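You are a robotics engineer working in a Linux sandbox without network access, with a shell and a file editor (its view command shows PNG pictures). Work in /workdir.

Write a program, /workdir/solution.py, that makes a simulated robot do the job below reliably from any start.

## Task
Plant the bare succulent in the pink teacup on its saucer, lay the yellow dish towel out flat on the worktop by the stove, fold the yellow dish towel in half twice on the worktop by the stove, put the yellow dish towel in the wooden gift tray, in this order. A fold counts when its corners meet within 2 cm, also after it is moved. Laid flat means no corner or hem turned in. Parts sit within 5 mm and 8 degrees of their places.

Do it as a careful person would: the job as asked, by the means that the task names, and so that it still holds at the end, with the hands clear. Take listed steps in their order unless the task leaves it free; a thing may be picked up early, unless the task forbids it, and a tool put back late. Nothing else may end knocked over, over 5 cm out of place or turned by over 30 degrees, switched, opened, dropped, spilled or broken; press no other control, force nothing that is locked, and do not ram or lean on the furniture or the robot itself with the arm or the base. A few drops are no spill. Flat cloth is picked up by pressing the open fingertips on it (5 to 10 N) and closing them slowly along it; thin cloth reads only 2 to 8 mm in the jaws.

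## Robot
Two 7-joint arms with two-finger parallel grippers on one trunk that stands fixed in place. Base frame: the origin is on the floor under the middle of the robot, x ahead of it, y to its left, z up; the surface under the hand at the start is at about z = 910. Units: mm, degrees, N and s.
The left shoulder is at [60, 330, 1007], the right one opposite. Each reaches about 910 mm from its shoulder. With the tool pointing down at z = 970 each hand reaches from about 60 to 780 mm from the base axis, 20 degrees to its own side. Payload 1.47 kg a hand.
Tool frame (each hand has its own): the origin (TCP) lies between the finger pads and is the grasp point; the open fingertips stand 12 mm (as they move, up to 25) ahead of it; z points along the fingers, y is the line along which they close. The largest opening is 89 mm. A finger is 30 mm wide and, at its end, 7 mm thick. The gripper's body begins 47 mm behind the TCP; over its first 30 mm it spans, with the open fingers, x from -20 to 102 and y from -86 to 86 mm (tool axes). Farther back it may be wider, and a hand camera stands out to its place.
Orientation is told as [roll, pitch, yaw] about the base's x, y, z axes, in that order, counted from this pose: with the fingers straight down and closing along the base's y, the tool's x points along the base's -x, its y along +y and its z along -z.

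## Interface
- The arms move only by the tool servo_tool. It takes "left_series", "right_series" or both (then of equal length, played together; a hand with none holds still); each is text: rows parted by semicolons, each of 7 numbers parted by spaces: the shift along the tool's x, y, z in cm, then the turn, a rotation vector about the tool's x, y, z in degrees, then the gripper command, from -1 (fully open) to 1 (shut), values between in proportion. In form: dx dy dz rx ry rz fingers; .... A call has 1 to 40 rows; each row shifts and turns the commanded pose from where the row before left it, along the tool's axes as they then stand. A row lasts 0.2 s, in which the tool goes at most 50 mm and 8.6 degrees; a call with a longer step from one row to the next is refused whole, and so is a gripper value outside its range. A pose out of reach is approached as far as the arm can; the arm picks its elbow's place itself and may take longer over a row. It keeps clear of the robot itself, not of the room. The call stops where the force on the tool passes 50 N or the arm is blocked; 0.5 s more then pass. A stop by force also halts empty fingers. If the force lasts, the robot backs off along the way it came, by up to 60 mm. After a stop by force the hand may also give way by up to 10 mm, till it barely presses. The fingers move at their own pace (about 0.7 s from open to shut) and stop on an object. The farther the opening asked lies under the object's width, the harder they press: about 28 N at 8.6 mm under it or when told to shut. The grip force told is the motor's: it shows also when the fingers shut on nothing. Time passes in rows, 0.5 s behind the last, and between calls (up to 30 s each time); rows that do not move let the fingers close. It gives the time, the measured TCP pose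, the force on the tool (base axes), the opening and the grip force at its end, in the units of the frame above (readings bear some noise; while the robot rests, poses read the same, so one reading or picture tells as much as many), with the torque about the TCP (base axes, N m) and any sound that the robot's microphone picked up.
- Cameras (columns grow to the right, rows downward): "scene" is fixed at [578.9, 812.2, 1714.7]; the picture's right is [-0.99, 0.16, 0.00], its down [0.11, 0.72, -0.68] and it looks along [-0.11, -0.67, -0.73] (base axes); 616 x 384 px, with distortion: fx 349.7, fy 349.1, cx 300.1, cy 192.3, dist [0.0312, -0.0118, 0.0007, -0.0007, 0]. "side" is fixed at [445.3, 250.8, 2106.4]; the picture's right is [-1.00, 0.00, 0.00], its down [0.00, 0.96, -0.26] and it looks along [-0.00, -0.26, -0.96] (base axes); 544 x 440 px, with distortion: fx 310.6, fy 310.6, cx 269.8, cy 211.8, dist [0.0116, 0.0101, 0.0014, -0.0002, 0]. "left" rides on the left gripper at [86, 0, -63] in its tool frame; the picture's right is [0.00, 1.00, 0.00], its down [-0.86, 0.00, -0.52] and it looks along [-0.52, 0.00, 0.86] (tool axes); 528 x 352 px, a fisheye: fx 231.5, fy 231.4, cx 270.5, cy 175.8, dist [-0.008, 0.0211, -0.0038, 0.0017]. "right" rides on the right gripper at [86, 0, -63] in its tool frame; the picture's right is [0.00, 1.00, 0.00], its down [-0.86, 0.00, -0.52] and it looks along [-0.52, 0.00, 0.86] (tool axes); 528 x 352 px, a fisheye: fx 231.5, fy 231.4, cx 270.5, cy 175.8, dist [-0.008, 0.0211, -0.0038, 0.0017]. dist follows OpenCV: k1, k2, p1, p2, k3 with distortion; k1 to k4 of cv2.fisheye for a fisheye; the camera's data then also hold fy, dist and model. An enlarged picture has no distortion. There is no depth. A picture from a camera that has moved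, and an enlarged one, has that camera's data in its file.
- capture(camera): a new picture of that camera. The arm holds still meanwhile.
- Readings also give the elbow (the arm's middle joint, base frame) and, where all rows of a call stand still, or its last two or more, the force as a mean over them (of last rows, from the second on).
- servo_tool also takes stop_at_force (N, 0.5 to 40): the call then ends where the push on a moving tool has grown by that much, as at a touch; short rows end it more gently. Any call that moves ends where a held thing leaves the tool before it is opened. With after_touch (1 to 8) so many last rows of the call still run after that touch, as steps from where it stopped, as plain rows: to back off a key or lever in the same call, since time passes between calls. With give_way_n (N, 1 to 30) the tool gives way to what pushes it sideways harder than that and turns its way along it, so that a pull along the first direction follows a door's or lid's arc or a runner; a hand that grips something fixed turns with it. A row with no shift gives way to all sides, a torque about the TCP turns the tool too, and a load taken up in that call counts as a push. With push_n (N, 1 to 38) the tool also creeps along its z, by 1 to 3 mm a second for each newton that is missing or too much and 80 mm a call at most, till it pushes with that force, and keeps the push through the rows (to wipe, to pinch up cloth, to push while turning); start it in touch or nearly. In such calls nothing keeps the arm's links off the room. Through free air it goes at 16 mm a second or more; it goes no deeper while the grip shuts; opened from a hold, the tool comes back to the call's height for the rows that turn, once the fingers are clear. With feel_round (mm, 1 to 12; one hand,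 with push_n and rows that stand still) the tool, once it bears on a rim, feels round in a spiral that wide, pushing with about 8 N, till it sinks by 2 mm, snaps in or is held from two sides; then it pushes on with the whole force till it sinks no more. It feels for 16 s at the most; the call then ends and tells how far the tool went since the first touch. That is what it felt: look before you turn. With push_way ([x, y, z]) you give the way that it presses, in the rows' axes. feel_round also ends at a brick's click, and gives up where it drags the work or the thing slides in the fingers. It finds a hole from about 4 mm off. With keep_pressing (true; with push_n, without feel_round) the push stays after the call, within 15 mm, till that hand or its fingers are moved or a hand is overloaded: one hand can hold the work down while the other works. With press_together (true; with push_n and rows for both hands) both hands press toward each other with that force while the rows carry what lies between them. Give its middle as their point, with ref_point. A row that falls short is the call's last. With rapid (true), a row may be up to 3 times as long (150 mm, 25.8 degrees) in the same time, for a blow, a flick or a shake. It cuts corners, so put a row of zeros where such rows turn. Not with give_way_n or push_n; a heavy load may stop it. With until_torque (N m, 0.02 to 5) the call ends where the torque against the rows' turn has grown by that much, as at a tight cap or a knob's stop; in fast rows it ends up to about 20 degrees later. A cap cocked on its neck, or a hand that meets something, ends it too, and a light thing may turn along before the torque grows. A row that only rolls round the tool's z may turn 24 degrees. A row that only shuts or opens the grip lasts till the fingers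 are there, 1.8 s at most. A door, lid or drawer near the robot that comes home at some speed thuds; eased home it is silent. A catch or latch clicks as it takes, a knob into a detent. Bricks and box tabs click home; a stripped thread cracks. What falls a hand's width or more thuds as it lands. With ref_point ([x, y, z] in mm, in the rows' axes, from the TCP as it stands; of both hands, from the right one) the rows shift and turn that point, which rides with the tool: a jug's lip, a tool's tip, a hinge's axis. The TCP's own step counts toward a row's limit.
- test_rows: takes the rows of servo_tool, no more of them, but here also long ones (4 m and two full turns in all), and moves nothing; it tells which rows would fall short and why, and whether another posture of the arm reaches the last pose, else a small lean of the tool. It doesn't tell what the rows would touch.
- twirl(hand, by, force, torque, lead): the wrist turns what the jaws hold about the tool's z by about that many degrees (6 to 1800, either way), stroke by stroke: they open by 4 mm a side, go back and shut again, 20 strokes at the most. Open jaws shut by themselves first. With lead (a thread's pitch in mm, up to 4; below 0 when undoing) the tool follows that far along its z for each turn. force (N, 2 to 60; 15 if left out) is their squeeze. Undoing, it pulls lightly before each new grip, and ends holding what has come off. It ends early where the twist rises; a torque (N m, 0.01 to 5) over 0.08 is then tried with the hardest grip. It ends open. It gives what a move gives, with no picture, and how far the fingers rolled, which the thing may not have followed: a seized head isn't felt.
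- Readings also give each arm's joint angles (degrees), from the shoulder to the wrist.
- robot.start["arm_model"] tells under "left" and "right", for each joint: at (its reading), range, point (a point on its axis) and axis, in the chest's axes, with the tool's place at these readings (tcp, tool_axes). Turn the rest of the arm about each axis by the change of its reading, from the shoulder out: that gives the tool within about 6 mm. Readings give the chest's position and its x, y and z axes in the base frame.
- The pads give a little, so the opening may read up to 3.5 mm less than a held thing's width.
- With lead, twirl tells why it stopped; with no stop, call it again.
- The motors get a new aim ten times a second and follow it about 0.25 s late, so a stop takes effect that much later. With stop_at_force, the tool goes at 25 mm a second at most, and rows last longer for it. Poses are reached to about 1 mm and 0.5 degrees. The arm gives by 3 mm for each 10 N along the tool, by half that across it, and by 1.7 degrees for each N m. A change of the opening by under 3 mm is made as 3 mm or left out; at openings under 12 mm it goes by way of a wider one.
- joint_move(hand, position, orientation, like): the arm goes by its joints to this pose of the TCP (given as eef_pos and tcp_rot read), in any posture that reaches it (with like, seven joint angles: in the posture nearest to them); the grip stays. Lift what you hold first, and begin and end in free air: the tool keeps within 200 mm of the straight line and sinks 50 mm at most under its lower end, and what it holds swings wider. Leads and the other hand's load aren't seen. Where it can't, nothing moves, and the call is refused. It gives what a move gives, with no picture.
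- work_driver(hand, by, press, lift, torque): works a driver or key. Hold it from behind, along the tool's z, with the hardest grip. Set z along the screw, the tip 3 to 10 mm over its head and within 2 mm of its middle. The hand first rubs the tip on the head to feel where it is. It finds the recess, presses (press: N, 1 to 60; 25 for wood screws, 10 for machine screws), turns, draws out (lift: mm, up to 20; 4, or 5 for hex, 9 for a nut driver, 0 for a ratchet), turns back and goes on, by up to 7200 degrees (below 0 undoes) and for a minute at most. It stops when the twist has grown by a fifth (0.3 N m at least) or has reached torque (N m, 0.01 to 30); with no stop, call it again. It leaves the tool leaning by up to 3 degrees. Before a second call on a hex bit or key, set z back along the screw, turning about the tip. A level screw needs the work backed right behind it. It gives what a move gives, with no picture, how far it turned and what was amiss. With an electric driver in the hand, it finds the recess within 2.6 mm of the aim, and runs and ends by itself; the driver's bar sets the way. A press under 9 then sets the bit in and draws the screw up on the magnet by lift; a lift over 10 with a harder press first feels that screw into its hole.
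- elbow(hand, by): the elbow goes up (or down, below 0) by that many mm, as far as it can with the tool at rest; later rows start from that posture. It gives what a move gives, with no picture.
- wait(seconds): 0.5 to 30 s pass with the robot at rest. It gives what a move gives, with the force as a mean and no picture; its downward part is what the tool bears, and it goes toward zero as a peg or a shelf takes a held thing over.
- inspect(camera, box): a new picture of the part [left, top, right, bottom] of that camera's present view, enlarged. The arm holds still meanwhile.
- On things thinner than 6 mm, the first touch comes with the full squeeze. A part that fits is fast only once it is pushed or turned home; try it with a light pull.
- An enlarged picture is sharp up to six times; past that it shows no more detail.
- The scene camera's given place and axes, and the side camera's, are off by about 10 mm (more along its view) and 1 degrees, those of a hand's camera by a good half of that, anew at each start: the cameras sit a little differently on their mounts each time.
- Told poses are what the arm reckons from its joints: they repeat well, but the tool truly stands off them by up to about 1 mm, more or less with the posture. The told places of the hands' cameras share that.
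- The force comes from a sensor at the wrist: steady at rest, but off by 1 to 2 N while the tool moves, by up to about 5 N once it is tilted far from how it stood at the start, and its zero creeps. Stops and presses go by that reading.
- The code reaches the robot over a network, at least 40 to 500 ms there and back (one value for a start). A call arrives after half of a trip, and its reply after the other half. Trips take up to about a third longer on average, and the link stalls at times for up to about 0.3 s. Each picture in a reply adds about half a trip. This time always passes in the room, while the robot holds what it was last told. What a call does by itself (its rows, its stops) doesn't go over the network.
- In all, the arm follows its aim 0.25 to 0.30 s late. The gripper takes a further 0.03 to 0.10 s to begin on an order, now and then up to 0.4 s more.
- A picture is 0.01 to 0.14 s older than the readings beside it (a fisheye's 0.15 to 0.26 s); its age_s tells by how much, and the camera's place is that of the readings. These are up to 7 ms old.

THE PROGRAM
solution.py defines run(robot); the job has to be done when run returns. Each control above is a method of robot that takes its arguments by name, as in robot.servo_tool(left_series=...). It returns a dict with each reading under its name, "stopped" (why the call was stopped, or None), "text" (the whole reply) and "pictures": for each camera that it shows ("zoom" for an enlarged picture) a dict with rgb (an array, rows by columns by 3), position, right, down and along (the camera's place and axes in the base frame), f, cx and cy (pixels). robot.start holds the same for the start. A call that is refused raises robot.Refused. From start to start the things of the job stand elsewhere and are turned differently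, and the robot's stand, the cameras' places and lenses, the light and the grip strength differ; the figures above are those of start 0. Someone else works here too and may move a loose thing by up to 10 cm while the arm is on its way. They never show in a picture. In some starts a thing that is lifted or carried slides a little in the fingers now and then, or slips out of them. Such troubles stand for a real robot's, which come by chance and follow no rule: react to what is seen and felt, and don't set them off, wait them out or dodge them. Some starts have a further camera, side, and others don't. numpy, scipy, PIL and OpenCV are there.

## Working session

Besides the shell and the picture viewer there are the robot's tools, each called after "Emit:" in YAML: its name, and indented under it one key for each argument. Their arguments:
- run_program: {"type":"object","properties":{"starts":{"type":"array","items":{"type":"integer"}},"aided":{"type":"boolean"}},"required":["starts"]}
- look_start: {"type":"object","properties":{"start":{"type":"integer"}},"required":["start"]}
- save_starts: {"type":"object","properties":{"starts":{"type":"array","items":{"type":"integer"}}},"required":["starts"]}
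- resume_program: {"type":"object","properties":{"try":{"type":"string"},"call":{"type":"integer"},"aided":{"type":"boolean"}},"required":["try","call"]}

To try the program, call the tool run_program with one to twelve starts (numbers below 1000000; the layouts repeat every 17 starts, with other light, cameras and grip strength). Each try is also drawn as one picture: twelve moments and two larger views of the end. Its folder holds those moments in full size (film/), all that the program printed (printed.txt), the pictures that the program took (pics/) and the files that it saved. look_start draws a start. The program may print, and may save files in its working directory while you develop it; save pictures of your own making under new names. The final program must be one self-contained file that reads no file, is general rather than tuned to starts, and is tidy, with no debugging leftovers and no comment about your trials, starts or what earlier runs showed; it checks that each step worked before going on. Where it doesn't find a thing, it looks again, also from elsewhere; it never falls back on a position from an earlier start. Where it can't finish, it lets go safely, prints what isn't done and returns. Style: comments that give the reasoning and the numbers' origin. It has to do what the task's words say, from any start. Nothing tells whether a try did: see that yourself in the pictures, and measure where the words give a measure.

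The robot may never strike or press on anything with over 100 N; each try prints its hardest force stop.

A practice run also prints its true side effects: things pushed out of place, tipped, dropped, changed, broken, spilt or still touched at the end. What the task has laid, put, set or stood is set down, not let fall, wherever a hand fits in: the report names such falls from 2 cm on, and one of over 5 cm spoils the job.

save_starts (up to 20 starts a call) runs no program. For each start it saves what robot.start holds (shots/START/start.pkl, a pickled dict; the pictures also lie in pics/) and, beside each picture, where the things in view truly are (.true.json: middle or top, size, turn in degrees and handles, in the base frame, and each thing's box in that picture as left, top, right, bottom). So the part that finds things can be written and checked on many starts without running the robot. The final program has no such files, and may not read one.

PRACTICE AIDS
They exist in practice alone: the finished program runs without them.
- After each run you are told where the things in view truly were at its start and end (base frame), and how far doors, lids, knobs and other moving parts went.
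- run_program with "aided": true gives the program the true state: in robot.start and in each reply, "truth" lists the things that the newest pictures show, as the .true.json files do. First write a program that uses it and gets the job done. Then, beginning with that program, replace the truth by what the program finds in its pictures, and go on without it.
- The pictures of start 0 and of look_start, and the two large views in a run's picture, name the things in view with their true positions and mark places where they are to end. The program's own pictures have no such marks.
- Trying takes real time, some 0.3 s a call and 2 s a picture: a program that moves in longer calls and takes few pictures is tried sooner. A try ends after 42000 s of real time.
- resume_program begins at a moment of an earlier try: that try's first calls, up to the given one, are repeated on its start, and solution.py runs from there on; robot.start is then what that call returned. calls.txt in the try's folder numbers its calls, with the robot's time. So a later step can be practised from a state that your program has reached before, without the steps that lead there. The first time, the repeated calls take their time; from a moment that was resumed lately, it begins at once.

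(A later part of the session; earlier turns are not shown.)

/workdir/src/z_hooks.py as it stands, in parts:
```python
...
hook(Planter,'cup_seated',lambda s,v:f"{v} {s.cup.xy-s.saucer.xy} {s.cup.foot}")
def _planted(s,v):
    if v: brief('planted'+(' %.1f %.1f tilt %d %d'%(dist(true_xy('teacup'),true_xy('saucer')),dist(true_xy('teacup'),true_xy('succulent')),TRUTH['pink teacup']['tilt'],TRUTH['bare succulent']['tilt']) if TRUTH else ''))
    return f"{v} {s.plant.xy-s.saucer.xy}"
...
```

Emit:
run_program:
  starts: [0,1,2,3,5,7,8,10,11,12,14,16]
  aided: true

```text
start 0: the program ran to its end; ended at 864 s after 437 calls; force stops 0; side effects: gift towel is still touched; picture: runs/051_start0/film.png
truly, at the start (base frame, mm): small pink saucer middle [423.0, -155.0, 919.0], turned -49.0 degrees; pink teacup middle [636.0, -259.0, 936.0], turned -49.0 degrees; bare succulent middle [704.0, -349.0, 945.0], turned -71.0 degrees; yellow dish towel middle [620.0, 68.0, 939.0], its own corners [[582.0, 206.0, 922.0], [647.0, 153.0, 911.0], [676.0, -35.0, 911.0], [571.0, 126.0, 948.0]], 17% lying open; worktop by the stove top [510.0, 0.0, 910.0], turned -90.0 degrees; tray top [572.0, 393.0, 917.0], turned -112.0 degrees; green trellis dome middle [308.0, -550.0, 948.0], turned -90.0 degrees; sweet pea seedling middle [257.0, -670.0, 951.0], turned -90.0 degrees; old red saucepan middle [402.0, -675.0, 962.0], turned -90.0 degrees; sweet pea seedling middle [257.0, -742.0, 951.0], turned -90.0 degrees; beaded cane middle [462.0, -895.0, 1060.0], turned -90.0 degrees; sweet pea seedling middle [257.0, -814.0, 951.0], turned -90.0 degrees; blue trellis hoop middle [526.0, -550.0, 918.0], turned -90.0 degrees; beaded cane middle [462.0, -945.0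, 1060.0], turned -90.0 degrees; yellow ball finial middle [252.0, -882.0, 929.0], turned -90.0 degrees; beaded cane middle [462.0, -995.0, 1060.0], turned -90.0 degrees
truly, at the end (base frame, mm): small pink saucer middle [561.0, -361.0, 919.0], turned -78.0 degrees; pink teacup middle [565.0, -369.0, 941.0], turned -59.0 degrees; bare succulent middle [562.0, -362.0, 962.0], turned -76.0 degrees; yellow dish towel middle [393.0, 252.0, 1025.0], its own corners [[399.0, 270.0, 1224.0], [432.0, 281.0, 1013.0], [405.0, 74.0, 915.0], [345.0, 145.0, 915.0]], 19% lying open; worktop by the stove top [510.0, 0.0, 910.0], turned -90.0 degrees; tray top [603.0, 329.0, 917.0], turned -90.0 degrees; green trellis dome middle [308.0, -550.0, 948.0], turned -90.0 degrees; sweet pea seedling middle [257.0, -670.0, 951.0], turned -90.0 degrees; blue trellis hoop middle [526.0, -550.0, 918.0], turned -90.0 degrees; old red saucepan middle [402.0, -675.0, 962.0], turned -90.0 degrees; sweet pea seedling middle [257.0, -742.0, 951.0], turned -90.0 degrees; wooden gift tray middle [603.0, 329.0, 930.0], turned -90.0 degrees; sweet pea seedling middle [257.0, -814.0, 951.0], turned -90.0 degrees
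AGAIN(put_cup:the teacup has been moved) planted 0.7 1.8 tilt 0 0 s447 s526 s526 s530 s190 no:22/0.83 no:7/0.87 no:8/0.88 no:7/0.89 no:7/0.88 s500 s203 CAP end[92] t864 rt4132

start 1: the program ran to its end; ended at 861 s after 447 calls; force stops 0; side effects: gift towel is still touched; picture: runs/051_start1/film.png
truly, at the start (base frame, mm): small pink saucer middle [522.0, -450.0, 919.0], turned 119.0 degrees; pink teacup middle [690.0, -453.0, 936.0], turned -128.0 degrees; bare succulent middle [730.0, -616.0, 945.0], turned 131.0 degrees; yellow dish towel middle [606.0, -141.0, 936.0], its own corners [[568.0, 1.0, 926.0], [646.0, -67.0, 914.0], [600.0, -250.0, 912.0], [579.0, -76.0, 953.0]], 19% lying open; worktop by the stove top [510.0, -200.0, 910.0], turned -90.0 degrees; tray top [636.0, 195.0, 917.0], turned -94.0 degrees; green trellis dome middle [308.0, -750.0, 948.0], turned -90.0 degrees; sweet pea seedling middle [257.0, -870.0, 951.0], turned -90.0 degrees; sweet pea seedling middle [257.0, -942.0, 951.0], turned -90.0 degrees; old red saucepan middle [402.0, -875.0, 962.0], turned -90.0 degrees; sweet pea seedling middle [257.0, -1014.0, 951.0], turned -90.0 degrees; blue trellis hoop middle [526.0, -750.0, 918.0], turned -90.0 degrees
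truly, at the end (base frame, mm): small pink saucer middle [522.0, -450.0, 919.0], turned 119.0 degrees; pink teacup middle [516.0, -457.0, 941.0], turned -132.0 degrees; bare succulent middle [520.0, -452.0, 962.0], turned 141.0 degrees; yellow dish towel middle [370.0, 203.0, 1029.0], its own corners [[411.0, 281.0, 1262.0], [425.0, 258.0, 992.0], [388.0, 0.0, 911.0], [387.0, 189.0, 911.0]], 22% lying open; worktop by the stove top [510.0, -200.0, 910.0], turned -90.0 degrees; tray top [603.0, 331.0, 917.0], turned -90.0 degrees; wooden gift tray middle [603.0, 331.0, 930.0], turned -90.0 degrees
truly, parts that move: cooker oven dial turns from 0 (shut) to 260 (open) degrees: 0 at the start, 0 to 0 on the way, 0 at the end; cooker front right knob turns from 0 (shut) to 160 (open) degrees: 0 at the start, 0 to 0 on the way, 0 at the end; left back unit cupboard door turns from 0 (shut) to 94 (open) degrees: 0 at the start, 0 to 0 on the way, 0 at the end
planted 0.3 2.6 tilt 0 0 s440 s440 s412 s444 s465 s475 AGAIN(unfold:two opposite corners were not found) short! short! short! s451 s539 s191 s484 s438 s532 s568 AGAIN(unfold:the doubled towel shows no corner) s382 s429 CAP end[112] t861 rt4972

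start 2: the program ran to its end; ended at 864 s after 367 calls; force stops 0; side effects: gift towel is still touched; picture: runs/051_start2/film.png
truly, at the start (base frame, mm): small pink saucer middle [418.0, -210.0, 919.0], turned -13.0 degrees; pink teacup middle [634.0, -30.0, 936.0], turned 103.0 degrees; bare succulent middle [731.0, -265.0, 945.0], turned 56.0 degrees; yellow dish towel middle [704.0, 117.0, 937.0], its own corners [[592.0, 218.0, 916.0], [687.0, 194.0, 911.0], [765.0, 19.0, 911.0], [649.0, 173.0, 952.0]], 19% lying open; worktop by the stove top [510.0, 100.0, 910.0], turned -90.0 degrees; tray top [492.0, 491.0, 917.0], turned -96.0 degrees; green trellis dome middle [308.0, -450.0, 948.0], turned -90.0 degrees; sweet pea seedling middle [257.0, -570.0, 951.0], turned -90.0 degrees; sweet pea seedling middle [257.0, -642.0, 951.0], turned -90.0 degrees; old red saucepan middle [402.0, -575.0, 962.0], turned -90.0 degrees; sweet pea seedling middle [257.0, -714.0, 951.0], turned -90.0 degrees; beaded cane middle [462.0, -795.0, 1060.0], turned -90.0 degrees; blue trellis hoop middle [526.0, -450.0, 918.0], turned -90.0 degrees; yellow ball finial middle [252.0, -782.0, 929.0], turned -90.0 degrees; beaded cane middle [462.0, -845.0, 1060.0], turned -90.0 degrees
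truly, at the end (base frame, mm): small pink saucer middle [562.0, -289.0, 919.0], turned 11.0 degrees; pink teacup middle [563.0, -279.0, 941.0], turned 81.0 degrees; bare succulent middle [562.0, -290.0, 962.0], turned 56.0 degrees; yellow dish towel middle [481.0, -20.0, 915.0], its own corners [[691.0, 121.0, 921.0], [677.0, -107.0, 954.0], [260.0, -175.0, 911.0], [270.0, 138.0, 911.0]], 83% lying open; worktop by the stove top [510.0, 100.0, 910.0], turned -90.0 degrees; tray top [492.0, 491.0, 917.0], turned -96.0 degrees; blue trellis hoop middle [526.0, -450.0, 918.0], turned -90.0 degrees; wooden gift tray middle [492.0, 491.0, 930.0], turned -96.0 degrees
planted 1.2 2.1 tilt 0 0 s565 s581 s568 s470 s404 AGAIN(unfold:two opposite corners were not found) s492 s510 s190 short! AGAIN(through:a pose was out of reach) s506 s572 s526 s225 CAP end[] t864 rt4614

start 3: the program ran to its end; ended at 666 s after 368 calls; force stops 0; side effects: none; picture: runs/051_start3/film.png
truly, at the start (base frame, mm): small pink saucer middle [609.0, -307.0, 919.0], turned -119.0 degrees; pink teacup middle [682.0, -174.0, 936.0], turned 177.0 degrees; bare succulent middle [657.0, -434.0, 945.0], turned 106.0 degrees; yellow dish towel middle [588.0, -21.0, 935.0], its own corners [[465.0, 30.0, 925.0], [568.0, 74.0, 912.0], [693.0, -127.0, 911.0], [529.0, 4.0, 932.0]], 20% lying open; worktop by the stove top [510.0, 0.0, 910.0], turned -90.0 degrees; tray top [496.0, 391.0, 917.0], turned -96.0 degrees; green trellis dome middle [308.0, -550.0, 948.0], turned -90.0 degrees; blue trellis hoop middle [526.0, -550.0, 918.0], turned -90.0 degrees; wooden gift tray middle [496.0, 391.0, 930.0], turned -96.0 degrees
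truly, at the end (base frame, mm): small pink saucer middle [609.0, -308.0, 919.0], turned -119.0 degrees; pink teacup middle [601.0, -307.0, 941.0], turned 164.0 degrees; bare succulent middle [608.0, -309.0, 962.0], turned 119.0 degrees; yellow dish towel middle [493.0, 394.0, 921.0], its own corners [[392.0, 474.0, 918.0], [392.0, 481.0, 925.0], [394.0, 485.0, 923.0], [400.0, 486.0, 918.0]], 27% lying open; worktop by the stove top [510.0, 0.0, 910.0], turned -90.0 degrees; tray top [497.0, 392.0, 917.0], turned -96.0 degrees; blue trellis hoop middle [526.0, -550.0, 918.0], turned -90.0 degrees; wooden gift tray middle [497.0, 392.0, 930.0], turned -96.0 degrees; green trellis dome middle [308.0, -550.0, 948.0], turned -90.0 degrees; trellis leaflet middle [716.0, -710.0, 1043.0], turned -90.0 degrees
Traceback (most recent call last):
  File "solution.py", line 1681, in run
    try: main(robot)
         ~~~~^^^^^^^
  File "solution.py", line 1562, in run
    attempt(job.check_plant)
    ~~~~~~~^^^^^^^^^^^^^^^^^
  File "solution.py", line 1550, in attempt
    return step() or True
           ~~~~^^
  File "solution.py", line 1538, in check_plant
    if not self.planter.planted(6.0):
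           ~~~~~~~~~~~~~~~~~~~~^^^^^
  File "solution.py", line 1633, in w
    v=f(self,*r,**k); s=after(self,v,*r)
                        ~~~~~^^^^^^^^^^^
TypeError: _planted() takes 2 positional arguments but 3 were given
planted 1.6 1.7 tilt 0 0 s517 AGAIN(through:the towel slipped out) s531 s207 PRESS no:16/0.86 FLAT:7/0.99 f1ok(232,323,6)[2/9] f2ok(168,238,5)[2/17/13/12/12/13] f2ok(170,239,3)[4/14/9/7/11/11] in end[4/14/9/7/12/11] t666 rt2940

start 5: the program ran to its end; ended at 603 s after 324 calls; force stops 0; side effects: none; picture: runs/051_start5/film.png
truly, at the start (base frame, mm): small pink saucer middle [478.0, -195.0, 919.0], turned -143.0 degrees; pink teacup middle [673.0, -338.0, 936.0], turned -73.0 degrees; bare succulent middle [443.0, -350.0, 945.0], turned 54.0 degrees; yellow dish towel middle [697.0, 7.0, 936.0], its own corners [[591.0, 99.0, 918.0], [681.0, 80.0, 913.0], [789.0, -67.0, 911.0], [615.0, 38.0, 945.0]], 17% lying open; worktop by the stove top [510.0, 0.0, 910.0], turned -90.0 degrees; tray top [524.0, 473.0, 917.0], turned -102.0 degrees
truly, at the end (base frame, mm): small pink saucer middle [561.0, -289.0, 919.0], turned -156.0 degrees; pink teacup middle [565.0, -298.0, 941.0], turned -68.0 degrees; bare succulent middle [560.0, -289.0, 962.0], turned 61.0 degrees; yellow dish towel middle [522.0, 468.0, 921.0], its own corners [[432.0, 566.0, 926.0], [432.0, 564.0, 918.0], [437.0, 570.0, 918.0], [446.0, 571.0, 926.0]], 27% lying open; worktop by the stove top [510.0, 0.0, 910.0], turned -90.0 degrees; tray top [524.0, 473.0, 917.0], turned -102.0 degrees; blue trellis hoop middle [526.0, -550.0, 918.0], turned -90.0 degrees; green trellis dome middle [308.0, -550.0, 948.0], turned -90.0 degrees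; wooden gift tray middle [524.0, 473.0, 930.0], turned -102.0 degrees
Traceback (most recent call last):
  File "solution.py", line 1681, in run
    try: main(robot)
         ~~~~^^^^^^^
  File "solution.py", line 1562, in run
    attempt(job.check_plant)
    ~~~~~~~^^^^^^^^^^^^^^^^^
  File "solution.py", line 1550, in attempt
    return step() or True
           ~~~~^^
  File "solution.py", line 1538, in check_plant
    if not self.planter.planted(6.0):
           ~~~~~~~~~~~~~~~~~~~~^^^^^
  File "solution.py", line 1633, in w
    v=f(self,*r,**k); s=after(self,v,*r)
                        ~~~~~^^^^^^^^^^^
TypeError: _planted() takes 2 positional arguments but 3 were given
planted 0.9 1.8 tilt 0 0 s490 s501 s226 PRESS no:27/0.81 FLAT:6/0.99 f1ok(238,322,8)[2/10] f2ok(167,233,8)[12/11/17/11/6/22] f2ok(173,239,8)[10/13/9/10/7/19] in end[7/14/8/12/10/17] t603 rt2666

start 7: the program ran to its end; ended at 703 s after 378 calls; force stops 0; side effects: none; picture: runs/051_start7/film.png
truly, at the start (base frame, mm): small pink saucer middle [514.0, -314.0, 919.0], turned -150.0 degrees; pink teacup middle [670.0, -246.0, 936.0], turned 99.0 degrees; bare succulent middle [644.0, -418.0, 945.0], turned 96.0 degrees; yellow dish towel middle [607.0, -28.0, 936.0], its own corners [[554.0, 73.0, 924.0], [644.0, 48.0, 928.0], [630.0, -159.0, 911.0], [563.0, 46.0, 941.0]], 18% lying open; worktop by the stove top [510.0, 0.0, 910.0], turned -90.0 degrees; tray top [516.0, 366.0, 917.0], turned -96.0 degrees; green trellis dome middle [308.0, -550.0, 948.0], turned -90.0 degrees; sweet pea seedling middle [257.0, -670.0, 951.0], turned -90.0 degrees; sweet pea seedling middle [257.0, -742.0, 951.0], turned -90.0 degrees; old red saucepan middle [402.0,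 -675.0, 962.0], turned -90.0 degrees; sweet pea seedling middle [257.0, -814.0, 951.0], turned -90.0 degrees
truly, at the end (base frame, mm): small pink saucer middle [510.0, -314.0, 919.0], turned -149.0 degrees; pink teacup middle [511.0, -304.0, 941.0], turned 91.0 degrees; bare succulent middle [512.0, -314.0, 962.0], turned 107.0 degrees; yellow dish towel middle [510.0, 365.0, 921.0], its own corners [[416.0, 461.0, 921.0], [419.0, 455.0, 919.0], [411.0, 453.0, 918.0], [412.0, 454.0, 924.0]], 27% lying open; worktop by the stove top [510.0, 0.0, 910.0], turned -90.0 degrees; tray top [515.0, 367.0, 917.0], turned -96.0 degrees; blue trellis hoop middle [526.0, -550.0, 918.0], turned -90.0 degrees; green trellis dome middle [308.0, -550.0, 948.0], turned -90.0 degrees; wooden gift tray middle [515.0, 367.0, 930.0], turned -96.0 degrees; sweet pea seedling middle [257.0, -670.0, 951.0], turned -90.0 degrees
Traceback (most recent call last):
  File "solution.py", line 1681, in run
    try: main(robot)
         ~~~~^^^^^^^
  File "solution.py", line 1562, in run
    attempt(job.check_plant)
    ~~~~~~~^^^^^^^^^^^^^^^^^
  File "solution.py", line 1550, in attempt
    return step() or True
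           ~~~~^^
  File "solution.py", line 1538, in check_plant
    if not self.planter.planted(6.0):
           ~~~~~~~~~~~~~~~~~~~~^^^^^
  File "solution.py", line 1633, in w
    v=f(self,*r,**k); s=after(self,v,*r)
                        ~~~~~^^^^^^^^^^^
TypeError: _planted() takes 2 positional arguments but 3 were given
AGAIN(bring:what the hand carried slipped out) planted 1.5 1.3 tilt 0 0 s431 s503 s563 s502 s206 PRESS no:24/0.84 FLAT:6/1.0 f1ok(231,323,5)[7/7] f2ok(167,236,6)[8/7/8/11/12/8] f2ok(172,237,4)[7/7/6/5/9/7] in end[8/8/7/6/9/8] t702 rt3258

start 8: the program ran to its end; ended at 860 s after 445 calls; force stops 0; side effects: none; picture: runs/051_start8/film.png
truly, at the start (base frame, mm): small pink saucer middle [561.0, -138.0, 919.0], turned -61.0 degrees; pink teacup middle [727.0, -345.0, 936.0], turned -78.0 degrees; bare succulent middle [475.0, -354.0, 945.0], turned -77.0 degrees; yellow dish towel middle [707.0, 34.0, 934.0], its own corners [[575.0, 76.0, 917.0], [676.0, 116.0, 926.0], [815.0, -34.0, 911.0], [635.0, 67.0, 951.0]], 22% lying open; worktop by the stove top [510.0, 0.0, 910.0], turned -90.0 degrees; tray top [564.0, 311.0, 917.0], turned -96.0 degrees
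truly, at the end (base frame, mm): small pink saucer middle [561.0, -286.0, 919.0], turned -77.0 degrees; pink teacup middle [563.0, -296.0, 941.0], turned -72.0 degrees; bare succulent middle [561.0, -288.0, 962.0], turned -70.0 degrees; yellow dish towel middle [407.0, -36.0, 913.0], its own corners [[599.0, -180.0, 929.0], [610.0, 110.0, 911.0], [176.0, 85.0, 898.0], [233.0, 7.0, 912.0]], 72% lying open; worktop by the stove top [510.0, 0.0, 910.0], turned -90.0 degrees; tray top [597.0, 330.0, 917.0], turned -90.0 degrees
planted 1.6 1.0 tilt 0 0 s402 s545 s228 no:9/0.85 no:9/0.88 no:5/0.88 no:7/0.9 no:7/0.88 s405 s419 s423 s501 s219 PRESS no:24/0.65 CAP end[97] t860 rt4183

start 10: the program ran to its end; ended at 547 s after 296 calls; force stops 0; side effects: none; picture: runs/051_start10/film.png
truly, at the start (base frame, mm): small pink saucer middle [373.0, -348.0, 919.0], turned -127.0 degrees; pink teacup middle [644.0, -234.0, 936.0], turned -96.0 degrees; bare succulent middle [549.0, -412.0, 945.0], turned -107.0 degrees; yellow dish towel middle [610.0, -88.0, 935.0], its own corners [[514.0, 22.0, 914.0], [599.0, -12.0, 911.0], [706.0, -175.0, 911.0], [541.0, -45.0, 950.0]], 19% lying open; worktop by the stove top [510.0, -50.0, 910.0], turned -90.0 degrees; tray top [618.0, 326.0, 917.0], turned -78.0 degrees; wooden gift tray middle [618.0, 326.0, 930.0], turned -78.0 degrees
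truly, at the end (base frame, mm): small pink saucer middle [559.0, -310.0, 919.0], turned -121.0 degrees; pink teacup middle [557.0, -319.0, 941.0], turned -104.0 degrees; bare succulent middle [559.0, -311.0, 962.0], turned -96.0 degrees; yellow dish towel middle [605.0, 336.0, 922.0], its own corners [[478.0, 377.0, 921.0], [479.0, 376.0, 918.0], [486.0, 389.0, 920.0], [484.0, 385.0, 921.0]], 27% lying open; worktop by the stove top [510.0, -50.0, 910.0], turned -90.0 degrees; tray top [610.0, 327.0, 917.0], turned -78.0 degrees; blue trellis hoop middle [526.0, -600.0, 918.0], turned -90.0 degrees; green trellis dome middle [308.0, -600.0, 948.0], turned -90.0 degrees; wooden gift tray middle [610.0, 327.0, 930.0], turned -78.0 degrees
Traceback (most recent call last):
  File "solution.py", line 1681, in run
    try: main(robot)
         ~~~~^^^^^^^
  File "solution.py", line 1562, in run
    attempt(job.check_plant)
    ~~~~~~~^^^^^^^^^^^^^^^^^
  File "solution.py", line 1550, in attempt
    return step() or True
           ~~~~^^
  File "solution.py", line 1538, in check_plant
    if not self.planter.planted(6.0):
           ~~~~~~~~~~~~~~~~~~~~^^^^^
  File "solution.py", line 1633, in w
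    v=f(self,*r,**k); s=after(self,v,*r)
                        ~~~~~^^^^^^^^^^^
TypeError: _planted() takes 2 positional arguments but 3 were given
planted 0.3 0.8 tilt 0 0 s535 s232 no:15/0.84 FLAT:5/0.99 f1ok(234,322,4)[7/9] f2ok(167,240,6)[15/7/12/3/9/12] f2ok(174,239,7)[15/9/5/3/12/11] in end[14/10/3/4/14/10] t547 rt2410

start 11: the program ran to its end; ended at 550 s after 313 calls; force stops 1, the hardest at 50 N; side effects: none; picture: runs/051_start11/film.png
truly, at the start (base frame, mm): small pink saucer middle [480.0, -69.0, 919.0], turned 14.0 degrees; pink teacup middle [714.0, -118.0, 936.0], turned -39.0 degrees; bare succulent middle [625.0, -257.0, 945.0], turned -15.0 degrees; yellow dish towel middle [609.0, 65.0, 934.0], its own corners [[550.0, 209.0, 920.0], [635.0, 139.0, 911.0], [649.0, -49.0, 911.0], [567.0, 116.0, 917.0]], 20% lying open; worktop by the stove top [510.0, 100.0, 910.0], turned -90.0 degrees; tray top [567.0, 504.0, 917.0], turned -117.0 degrees; beaded cane middle [462.0, -795.0, 1060.0], turned -90.0 degrees; old red saucepan middle [402.0, -575.0, 962.0], turned -90.0 degrees; beaded cane middle [462.0, -845.0, 1060.0], turned -90.0 degrees; beaded cane middle [462.0, -895.0, 1060.0], turned -90.0 degrees; trellis leaflet middle [716.0, -610.0, 1043.0], turned -90.0 degrees; sweet pea seedling middle [257.0, -642.0, 951.0], turned -90.0 degrees; blue trellis hoop middle [526.0, -450.0, 918.0], turned -90.0 degrees; sweet pea seedling middle [257.0, -570.0, 951.0], turned -90.0 degrees; sweet pea seedling middle [257.0, -714.0, 951.0], turned -90.0 degrees; cane rack middle [462.0, -870.0, 930.0], turned -90.0 degrees
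truly, at the end (base frame, mm): small pink saucer middle [542.0, -307.0, 919.0], turned -16.0 degrees; pink teacup middle [548.0, -316.0, 941.0], turned -55.0 degrees; bare succulent middle [544.0, -307.0, 962.0], turned -19.0 degrees; yellow dish towel middle [566.0, 504.0, 922.0], its own corners [[501.0, 622.0, 920.0], [500.0, 615.0, 918.0], [518.0, 622.0, 919.0], [504.0, 624.0, 919.0]], 27% lying open; worktop by the stove top [510.0, 100.0, 910.0], turned -90.0 degrees; tray top [570.0, 503.0, 917.0], turned -117.0 degrees; blue trellis hoop middle [526.0, -450.0, 918.0], turned -90.0 degrees; green trellis dome middle [308.0, -450.0, 948.0], turned -90.0 degrees; old red saucepan middle [402.0, -575.0, 962.0], turned -90.0 degrees; sweet pea seedling middle [257.0, -570.0, 951.0], turned -90.0 degrees; trellis leaflet middle [716.0, -610.0, 1043.0], turned -90.0 degrees; wooden gift tray middle [570.0, 503.0, 930.0], turned -117.0 degrees; sweet pea seedling middle [257.0, -642.0, 951.0], turned -90.0 degrees
Traceback (most recent call last):
  File "solution.py", line 1681, in run
    try: main(robot)
         ~~~~^^^^^^^
  File "solution.py", line 1562, in run
    attempt(job.check_plant)
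    ~~~~~~~^^^^^^^^^^^^^^^^^
  File "solution.py", line 1550, in attempt
    return step() or True
           ~~~~^^
  File "solution.py", line 1538, in check_plant
    if not self.planter.planted(6.0):
           ~~~~~~~~~~~~~~~~~~~~^^^^^
  File "solution.py", line 1633, in w
    v=f(self,*r,**k); s=after(self,v,*r)
                        ~~~~~^^^^^^^^^^^
TypeError: _planted() takes 2 positional arguments but 3 were given
planted 1.8 2.0 tilt 0 0 s515 s240 PRESS no:15/0.91 FLAT:6/1.0 f1ok(231,324,4)[2/4] f2ok(167,236,7)[19/3/14/11/12/11] f2ok(172,241,4)[20/3/8/14/17/11] in end[19/3/7/14/17/9] t550 rt2302

start 12: the program ran to its end; ended at 522 s after 288 calls; force stops 0; side effects: none; picture: runs/051_start12/film.png
truly, at the start (base frame, mm): small pink saucer middle [567.0, -317.0, 919.0], turned -161.0 degrees; pink teacup middle [581.0, -180.0, 936.0], turned 122.0 degrees; bare succulent middle [705.0, -343.0, 945.0], turned -154.0 degrees; yellow dish towel middle [564.0, -43.0, 930.0], its own corners [[512.0, 102.0, 913.0], [591.0, 41.0, 911.0], [551.0, -136.0, 911.0], [444.0, -108.0, 912.0]], 25% lying open; worktop by the stove top [510.0, 0.0, 910.0], turned -90.0 degrees; tray top [577.0, 433.0, 917.0], turned -92.0 degrees; green trellis dome middle [308.0, -550.0, 948.0], turned -90.0 degrees; sweet pea seedling middle [257.0, -670.0, 951.0], turned -90.0 degrees; old red saucepan middle [402.0, -675.0, 962.0], turned -90.0 degrees; sweet pea seedling middle [257.0, -742.0, 951.0], turned -90.0 degrees; sweet pea seedling middle [257.0, -814.0, 951.0], turned -90.0 degrees; beaded cane middle [462.0, -895.0, 1060.0], turned -90.0 degrees; blue trellis hoop middle [526.0, -550.0, 918.0], turned -90.0 degrees; beaded cane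 middle [462.0, -945.0, 1060.0], turned -90.0 degrees; yellow ball finial middle [252.0, -882.0, 929.0], turned -90.0 degrees; beaded cane middle [462.0, -995.0, 1060.0], turned -90.0 degrees
truly, at the end (base frame, mm): small pink saucer middle [567.0, -316.0, 919.0], turned -161.0 degrees; pink teacup middle [565.0, -307.0, 941.0], turned 109.0 degrees; bare succulent middle [568.0, -317.0, 962.0], turned -151.0 degrees; yellow dish towel middle [574.0, 430.0, 923.0], its own corners [[464.0, 508.0, 922.0], [470.0, 503.0, 918.0], [477.0, 512.0, 919.0], [469.0, 513.0, 921.0]], 25% lying open; worktop by the stove top [510.0, 0.0, 910.0], turned -90.0 degrees; tray top [572.0, 432.0, 917.0], turned -91.0 degrees; blue trellis hoop middle [526.0, -550.0, 918.0], turned -90.0 degrees; green trellis dome middle [308.0, -550.0, 948.0], turned -90.0 degrees; wooden gift tray middle [572.0, 432.0, 930.0], turned -91.0 degrees
Traceback (most recent call last):
  File "solution.py", line 1681, in run
    try: main(robot)
         ~~~~^^^^^^^
  File "solution.py", line 1562, in run
    attempt(job.check_plant)
    ~~~~~~~^^^^^^^^^^^^^^^^^
  File "solution.py", line 1550, in attempt
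    return step() or True
           ~~~~^^
  File "solution.py", line 1538, in check_plant
    if not self.planter.planted(6.0):
           ~~~~~~~~~~~~~~~~~~~~^^^^^
  File "solution.py", line 1633, in w
    v=f(self,*r,**k); s=after(self,v,*r)
                        ~~~~~^^^^^^^^^^^
TypeError: _planted() takes 2 positional arguments but 3 were given
planted 1.1 1.5 tilt 0 0 s529 s231 no:11/0.92 FLAT:5/1.0 f1ok(231,322,4)[6/8] f2ok(166,236,5)[16/7/14/7/14/14] f2ok(172,242,6)[12/7/8/8/13/10] in end[11/7/8/8/13/10] t522 rt2142

start 14: the program ran to its end; ended at 742 s after 368 calls; force stops 0; side effects: none; picture: runs/051_start14/film.png
truly, at the start (base frame, mm): small pink saucer middle [530.0, -300.0, 919.0], turned -102.0 degrees; pink teacup middle [710.0, -205.0, 936.0], turned 29.0 degrees; bare succulent middle [694.0, -392.0, 945.0], turned -165.0 degrees; yellow dish towel middle [658.0, 31.0, 936.0], its own corners [[548.0, 137.0, 911.0], [660.0, 102.0, 911.0], [727.0, -74.0, 911.0], [605.0, 76.0, 954.0]], 19% lying open; worktop by the stove top [510.0, 0.0, 910.0], turned -90.0 degrees; tray top [566.0, 410.0, 917.0], turned -92.0 degrees; green trellis dome middle [308.0, -550.0, 948.0], turned -90.0 degrees; sweet pea seedling middle [257.0, -670.0, 951.0], turned -90.0 degrees; sweet pea seedling middle [257.0, -742.0, 951.0], turned -90.0 degrees; old red saucepan middle [402.0, -675.0, 962.0], turned -90.0 degrees; sweet pea seedling middle [257.0, -814.0, 951.0], turned -90.0 degrees
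truly, at the end (base frame, mm): small pink saucer middle [530.0, -300.0, 919.0], turned -102.0 degrees; pink teacup middle [539.0, -298.0, 941.0], turned 21.0 degrees; bare succulent middle [529.0, -301.0, 962.0], turned -157.0 degrees; yellow dish towel middle [569.0, 422.0, 921.0], its own corners [[455.0, 494.0, 924.0], [460.0, 494.0, 918.0], [468.0, 505.0, 919.0], [459.0, 501.0, 919.0]], 27% lying open; worktop by the stove top [510.0, 0.0, 910.0], turned -90.0 degrees; tray top [564.0, 412.0, 917.0], turned -93.0 degrees; blue trellis hoop middle [526.0, -550.0, 918.0], turned -90.0 degrees; green trellis dome middle [308.0, -550.0, 948.0], turned -90.0 degrees; wooden gift tray middle [564.0, 412.0, 930.0], turned -93.0 degrees
Traceback (most recent call last):
  File "solution.py", line 1681, in run
    try: main(robot)
         ~~~~^^^^^^^
  File "solution.py", line 1562, in run
    attempt(job.check_plant)
    ~~~~~~~^^^^^^^^^^^^^^^^^
  File "solution.py", line 1550, in attempt
    return step() or True
           ~~~~^^
  File "solution.py", line 1538, in check_plant
    if not self.planter.planted(6.0):
           ~~~~~~~~~~~~~~~~~~~~^^^^^
  File "solution.py", line 1633, in w
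    v=f(self,*r,**k); s=after(self,v,*r)
                        ~~~~~^^^^^^^^^^^
TypeError: _planted() takes 2 positional arguments but 3 were given
planted 1.4 1.6 tilt 0 0 s435 s482 s524 s533 s559 s188 no:20/0.92 FLAT:7/1.0 f1ok(232,324,5)[7/5] f2ok(168,236,7)[16/5/9/9/14/11] f2ok(174,239,6)[15/9/8/10/17/9] in end[13/9/7/9/17/7] t741 rt3649

start 16: the program ran to its end; ended at 864 s after 361 calls; force stops 0; side effects: gift towel is still touched; picture: runs/051_start16/film.png
truly, at the start (base frame, mm): small pink saucer middle [427.0, -133.0, 919.0], turned 146.0 degrees; pink teacup middle [688.0, -170.0, 936.0], turned -91.0 degrees; bare succulent middle [637.0, -277.0, 945.0], turned -174.0 degrees; yellow dish towel middle [699.0, 71.0, 936.0], its own corners [[565.0, 125.0, 931.0], [665.0, 151.0, 926.0], [776.0, -11.0, 911.0], [623.0, 106.0, 959.0]], 18% lying open; worktop by the stove top [510.0, 50.0, 910.0], turned -90.0 degrees; tray top [542.0, 518.0, 917.0], turned -92.0 degrees; green trellis dome middle [308.0, -500.0, 948.0], turned -90.0 degrees; sweet pea seedling middle [257.0, -620.0, 951.0], turned -90.0 degrees; sweet pea seedling middle [257.0, -692.0, 951.0], turned -90.0 degrees; old red saucepan middle [402.0, -625.0, 962.0], turned -90.0 degrees; sweet pea seedling middle [257.0, -764.0, 951.0], turned -90.0 degrees; blue trellis hoop middle [526.0, -500.0, 918.0], turned -90.0 degrees; beaded cane middle [462.0, -845.0, 1060.0], turned -90.0 degrees
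truly, at the end (base frame, mm): small pink saucer middle [540.0, -289.0, 919.0], turned 123.0 degrees; pink teacup middle [540.0, -297.0, 941.0], turned -102.0 degrees; bare succulent middle [543.0, -289.0, 962.0], turned -173.0 degrees; yellow dish towel middle [382.0, 185.0, 1018.0], its own corners [[398.0, 290.0, 1255.0], [361.0, 280.0, 1011.0], [312.0, -7.0, 911.0], [451.0, 152.0, 935.0]], 25% lying open; worktop by the stove top [510.0, 50.0, 910.0], turned -90.0 degrees; tray top [542.0, 518.0, 917.0], turned -92.0 degrees; green trellis dome middle [308.0, -500.0, 948.0], turned -90.0 degrees; sweet pea seedling middle [257.0, -620.0, 951.0], turned -90.0 degrees; blue trellis hoop middle [526.0, -500.0, 918.0], turned -90.0 degrees; old red saucepan middle [402.0, -625.0, 962.0], turned -90.0 degrees; sweet pea seedling middle [257.0, -692.0, 951.0], turned -90.0 degrees; wooden gift tray middle [542.0, 518.0, 930.0], turned -92.0 degrees
planted 2.0 1.4 tilt 0 0 short! short! s442 s541 s515 s221 no:92/0.63 s441 s465 s414 s428 s439 s432 AGAIN(unfold:two opposite corners were not found) s569 s565 CAP end[] t864 rt4810
```

```bash
cd /workdir; sed -i 's/^def _planted(s,v):/def _planted(s,v,*r):/' src/z_hooks.py; for s in 0 1; do echo == $s; sed -n '/planted True/,$p' runs/051_start$s/log.txt | grep -v "spot\|near_corners\|>> \|take_hem\|weave" | cut -c1-190; done
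```

```text
== 0
#77 t113 planted True [ 2. -1.]
#98 t146 measure [219.1 183.7 142.3 233.2] flaw 44.5 area 0.18 T 583,203,11 648,153,1 676,-35,1 570,124,38 open 0.17 top 88 d 82 190 194 84 255 91
#102 t150 take_tip none
#110 t174 pinch left [668.4 -26.4] y71 w46>60.1 False
#118 t210 pinch left [672.1 -17.3] y73 w80>4.0 True
#118 t210 take_tip angle 66
#124 t225 trail [369.7 -62.8] length 380 T 369,-63,14 345,-13,1 386,288,143 350,261,86 open 0.24 top 220 d 56 335 72 332 374 286
#126 t230 JM right [-60.1, -25.4, 93.7, 88.4, 13.2, 98.3, 122.9] > [41.3, 6.0, 11.9, 88.5, -10.3, 97.7, 143.2] off [ 0.2 -0.1  0.1]
#133 t249 pinch right [377.3 -46.4] y226 w46>2.3 True
#133 t249 take_tip angle 42
#143 t273 trail [313.8  60.6] length 476 T 399,-283,268 456,-258,11 336,60,1 518,-103,2 open 0.27 top 289 d 264 340 244 342 439 167
#145 t278 JM left [-28.2, 6.7, 90.5, 94.7, -13.2, 98.9, 152.7] > [32.1, 0.0, 25.6, 95.3, -8.1, 97.6, 147.6] off [0.8 0.  0.6]
#152 t290 pinch left [323.5  42.6] y289 w46>2.3 True
#152 t290 take_tip angle 68
#162 t318 trail [413.2 -82.2] length 477 T 412,-84,18 438,146,1 414,297,257 378,255,1 open 0.23 top 275 d 232 298 261 341 449 124
#164 t323 JM right [-6.1, 16.4, 63.9, 84.7, -22.9, 100.7, 146.5] > [47.1, 8.7, 0.1, 85.2, -10.3, 97.2, 137.0] off [ 0.3 -0.1 -0.1]
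#171 t334 pinch right [409.8 -62.6] y100 w46>2.9 True
#171 t334 take_tip angle 44
#180 t359 JM left [22.8, 13.2, 44.9, 58.3, -20.3, 116.8, 148.7] > [62.8, 10.7, -7.6, 58.1, -9.9, 115.1, 141.3] off [0.1 0.1 0. ]
#183 t360 trail [407.2  90.6] length 488 T 401,-293,288 351,-281,33 407,89,13 366,-121,4 open 0.25 top 293 d 260 374 214 333 470 163
#190 t373 pinch left [420.8  65.2] y240 w70>2.3 True
#190 t373 take_tip angle 97
#204 t404 pinch right [473.9 121.9] y228 w70>2.3 True
#204 t404 take_tip angle 98
#214 t428 measure [452.7 246.5 446.3 283.3] flaw 22.4 area 0.85 T 256,-95,1 256,138,1 676,154,4 676,-133,1 open 0.83 top 25 d 233 420 287 421 488 499
#247 t485 measure [455.4 277.5 452.7 276.9] flaw 7.3 area 0.89 T 683,-100,17 678,135,1 229,122,1 237,-121,15 open 0.87 top 17 d 235 449 243 446 505 510
#280 t544 measure [457.9 278.  460.2 278.5] flaw 8.2 area 0.91 T 229,-107,1 227,128,1 682,140,7 684,-97,1 open 0.88 top 11 d 235 455 237 455 515 509
#313 t602 measure [458.2 278.3 459.4 279.3] flaw 7.3 area 0.91 T 688,-100,19 682,136,1 227,115,1 240,-126,10 open 0.89 top 19 d 236 455 241 448 508 513
#345 t660 measure [459.1 277.1 459.6 279.4] flaw 6.7 area 0.91 T 229,-107,1 227,128,1 682,140,6 684,-97,1 open 0.88 top 9 d 235 455 237 455 515 509
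#363 t696 pinch left [ 240.3 -137.5] y45 w46>2.3 True
#363 t696 take_tip angle 88
#369 t714 JM right [24.3, 13.8, 43.6, 56.7, -20.8, 117.4, 148.9] > [62.3, 10.4, -7.0, 58.6, -9.7, 114.7, 141.5] off [-0.1  0.  -0.1]
#372 t715 trail [440.1 -23. ] length 528 T 391,304,288 431,305,83 444,-22,3 381,226,1 open 0.27 top 325 d 208 336 255 297 436 124
#379 t729 pinch right [438.6   5. ] y159 w70>3.2 True
#379 t729 take_tip angle 90
#398 t762 pinch right [ 313.5 -234.6] y96 w46>3.6 True
#398 t762 take_tip angle 82
#405 t779 pinch left [ 464.7 -131.5] y112 w70>2.9 True
#405 t779 take_tip angle 90
#418 t805 measure [422.7 219.7 450.9 169.3] flaw 14.0 area 0.60 T 267,85,9 310,66,3 704,-102,1 671,147,6 open 0.58 top 34 d 47 428 251 408 475 369
#427 t828 pinch left [278.2 110.6] y135 w46>59.5 False
#434 t852 pinch left [284.5 104.3] y133 w80>3.6 True
#434 t852 take_tip angle 82
== 1
#57 t87 planted True [-2. -2.]
#62 t98 JM left [-29.1, 10.5, 75.3, 59.2, -33.7, 107.7, 122.1] > [36.6, 3.8, -4.9, 60.0, -19.8, 103.4, 114.9] off [ 0.5 -0.3  0.1]
#80 t122 measure [234.3 151.  165.9 210.3] flaw 26.9 area 0.22 T 568,1,16 646,-67,4 600,-250,2 579,-76,43 open 0.19 top 74 d 104 188 179 82 253 78
#88 t138 pinch left [588.3 -29.7] y296 w46>9.5 True
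#88 t138 take_tip angle 78
#94 t151 trail [ 443.8 -153.9] length 280 T 407,313,81 390,256,1 448,-153,1 344,54,1 open 0.4 top 109 d 99 413 231 278 474 207
#96 t157 JM right [-84.0, -69.2, 60.3, 88.5, 50.9, 116.1, 78.6] > [37.0, 3.1, 1.7, 92.5, -11.7, 93.9, 128.7] off [ 0.4  0.4 -0.4]
#103 t168 pinch right [ 441.4 -129. ] y159 w70>2.7 True
#103 t168 take_tip angle 88
#114 t192 trail [395.2   9.8] length 503 T 372,-20,1 392,-82,1 417,-284,286 402,-299,24 open 0.2 top 300 d 65 350 262 281 391 218
#121 t208 pinch left [398.   -7.9] y121 w46>4.6 True
#121 t208 take_tip angle 119
#132 t229 trail [315.2 -21.9] length 440 T 389,296,203 454,231,139 314,-19,1 384,88,1 open 0.22 top 254 d 112 318 127 289 381 210
#139 t240 pinch right [333.5  -6.4] y94 w70>2.3 True
#139 t240 take_tip angle 81
#149 t264 trail [389.5  10. ] length 475 T 376,9,1 358,-68,13 422,-263,144 443,-245,130 open 0.27 top 277 d 79 243 31 292 310 228
#151 t270 JM left [-78.8, -37.9, 102.6, 70.5, 24.0, 106.1, 120.1] > [61.7, 18.0, -10.1, 72.9, -6.3, 101.0, 141.3] off [ 0.6  1.  -0.5]
#158 t281 pinch left [405.  -10.2] y237 w70>4.2 True
#158 t281 take_tip angle 107
#167 t302 JM right [16.8, 15.6, 55.2, 57.2, -24.2, 118.1, 150.9] > [62.6, 10.6, -7.4, 58.4, -9.8, 114.8, 141.7] off [ 0.2  0.  -0.3]
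#170 t303 trail [338.   12.4] length 506 T 400,272,291 399,230,132 377,30,1 371,97,1 open 0.19 top 318 d 164 240 67 339 378 188
#177 t319 pinch right [348.2  23.5] y231 w46>4.9 True
#177 t319 take_tip angle 68
#188 t341 trail [333.7  89.5] length 428 T 335,90,4 437,-32,15 402,-265,194 397,-274,89 open 0.3 top 240 d 159 295 105 378 408 256
#195 t353 pinch left [337.9  63.1] y215 w70>3.0 True
#195 t353 take_tip angle 96
#211 t387 measure [218.3 259.5 183.3 348.7] flaw 64.4 area 0.24 T 432,109,4 391,-2,13 431,-213,1 443,-3,1 open 0.24 top 72 d 118 215 210 112 322 53
#220 t406 pinch left [395.9  85.9] y128 w46>2.7 True
#220 t406 take_tip angle 113
#225 t422 JM right [16.6, 16.0, 56.0, 56.4, -25.1, 118.7, 151.1] > [63.5, 10.6, -8.3, 58.5, -9.8, 114.8, 141.4] off [-0.7  0.2 -0.3]
#228 t422 trail [427.8  90. ] length 530 T 391,262,265 423,262,116 429,88,9 359,202,28 open 0.17 top 329 d 152 204 135 246 311 124
#229 t425 SHORT ['take_diagonal', 'w', 'take_tip', 'look', 'travel'] {'right': (array([ 419.4,  147.7, 1032.2]), 90, array([  3.8, -10.8]), 'at', array([ 415.6,  139.8, 1099. ]), 90, [61.3, 
#230 t426 SHORT ['take_diagonal', 'w', 'take_tip', 'look', 'travel'] {'right': (array([ 419.4,  147.7, 1090. ]), 90, array([ 6.2, -7.6]), 'at', array([ 415. ,  140. , 1099.7]), 90, [61.4, 30
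#231 t427 SHORT ['take_diagonal', 'w', 'take_tip', 'look', 'travel'] {'right': (array([ 419.4,  147.7, 1032.2]), 90, array([  3.8, -10.8]), 'at', array([ 415.1,  140. , 1099.7]), 90, [61.4, 
#237 t441 pinch right [419.8 107.6] y99 w46>1.9 True
#237 t441 take_tip angle 59
#248 t462 trail [427.3 -13.2] length 557 T 427,-11,11 405,-122,15 400,-283,359 351,-271,85 open 0.2 top 366 d 113 379 278 280 442 173
#255 t475 pinch left [429.  -36.2] y217 w70>3.0 True
#255 t475 take_tip angle 86
#269 t504 pinch right [432.4 142.3] y231 w70>3.0 True
#269 t504 take_tip angle 107
#282 t531 measure [405.1 146.6 311.9 193.4] flaw 100.1 area 0.37 T 677,114,17 676,-101,37 323,-87,1 561,-97,2 open 0.36 top 40 d 215 355 238 241 407 120
#290 t552 pinch left [337.9 -84.5] y17 w46>2.3 True
#290 t552 take_tip angle 82
#298 t572 trail [353.2 -43. ] length 520 T 372,-24,3 400,141,22 399,283,322 395,278,59 open 0.21 top 322 d 168 331 263 308 443 141
#305 t583 pinch right [362.9 -23.6] y116 w70>5.3 True
#305 t583 take_tip angle 88
#314 t607 JM left [11.9, 17.9, 64.6, 57.5, -28.3, 119.2, 153.6] > [61.6, 10.5, -5.9, 58.5, -10.2, 114.8, 141.5] off [-0.   0.3  0.1]
#317 t608 trail [440.9  72.6] length 438 T 409,-276,216 417,-298,32 442,72,9 350,-70,2 open 0.27 top 253 d 185 371 169 302 406 239
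#324 t620 pinch left [431.9  47.7] y185 w70>3.0 True
#324 t620 take_tip angle 80
#333 t645 JM right [17.0, 16.4, 56.0, 56.8, -25.4, 118.7, 151.5] > [63.0, 10.4, -7.8, 58.8, -9.7, 114.6, 141.6] off [-0.2 -0.1 -0.4]
#336 t646 trail [346.9   4.6] length 544 T 352,5,15 425,203,4 406,275,345 386,301,113 open 0.19 top 357 d 211 349 234 313 429 151
#343 t659 pinch right [350.9  17.7] y74 w46>2.3 True
#343 t659 take_tip angle 64
#354 t679 trail [383.1  -2.7] length 512 T 400,-275,315 383,-158,69 382,-3,1 366,-72,25 open 0.22 top 320 d 272 169 74 355 415 98
#361 t691 pinch left [399.4 -24.3] y247 w70>11.8 True
#361 t691 take_tip angle 92
#379 t735 JM left [-11.8, 7.7, 79.7, 58.1, -25.5, 113.2, 146.1] > [23.2, 1.8, 35.0, 59.7, -17.0, 110.2, 140.8] off [ 0.4  0.2 -0.1]
#382 t736 measure [179.9 311.9 165.4 359.6] flaw 43.8 area 0.38 T 487,-45,4 403,-95,13 388,137,31 473,52,1 open 0.35 top 48 d 98 233 123 98 208 163
#390 t754 pinch left [ 477.4 -192.3] y87 w46>2.7 True
#390 t754 take_tip angle 101
#397 t770 trail [364.6 -63. ] length 395 T 390,268,60 410,240,66 383,28,1 356,-39,1 open 0.32 top 203 d 34 223 72 314 247 291
#400 t772 take_tip none
#407 t787 trail [462.  -50.9] length 415 T 392,269,84 415,245,87 401,-10,1 343,-19,1 open 0.29 top 226 d 33 269 58 303 291 286
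#414 t800 pinch right [458.9 -23.5] y176 w70>7.6 True
#414 t800 take_tip angle 92
#424 t820 trail [288.7  22.8] length 430 T 286,22,1 431,-34,1 348,-275,118 377,-269,157 open 0.36 top 243 d 155 280 48 342 325 287
#426 t825 JM left [7.7, 7.0, 59.1, 90.4, -11.9, 100.0, 156.5] > [56.9, 4.1, 6.1, 90.3, -7.4, 99.1, 152.7] off [-0.1 -0.2  0.6]
#433 t835 pinch left [308.1   5.6] y269 w70>2.7 True
#433 t835 take_tip angle 87
#442 t858 JM right [25.1, 13.3, 42.1, 57.3, -20.2, 117.2, 148.5] > [63.5, 10.5, -8.3, 58.5, -9.6, 114.7, 141.3] off [-0.1  0.4  0.3]
#445 t859 trail [379.3  -3. ] length 564 T 411,281,352 425,258,82 388,0,1 387,189,1 open 0.22 top 368 d 271 272 189 363 450 112
```

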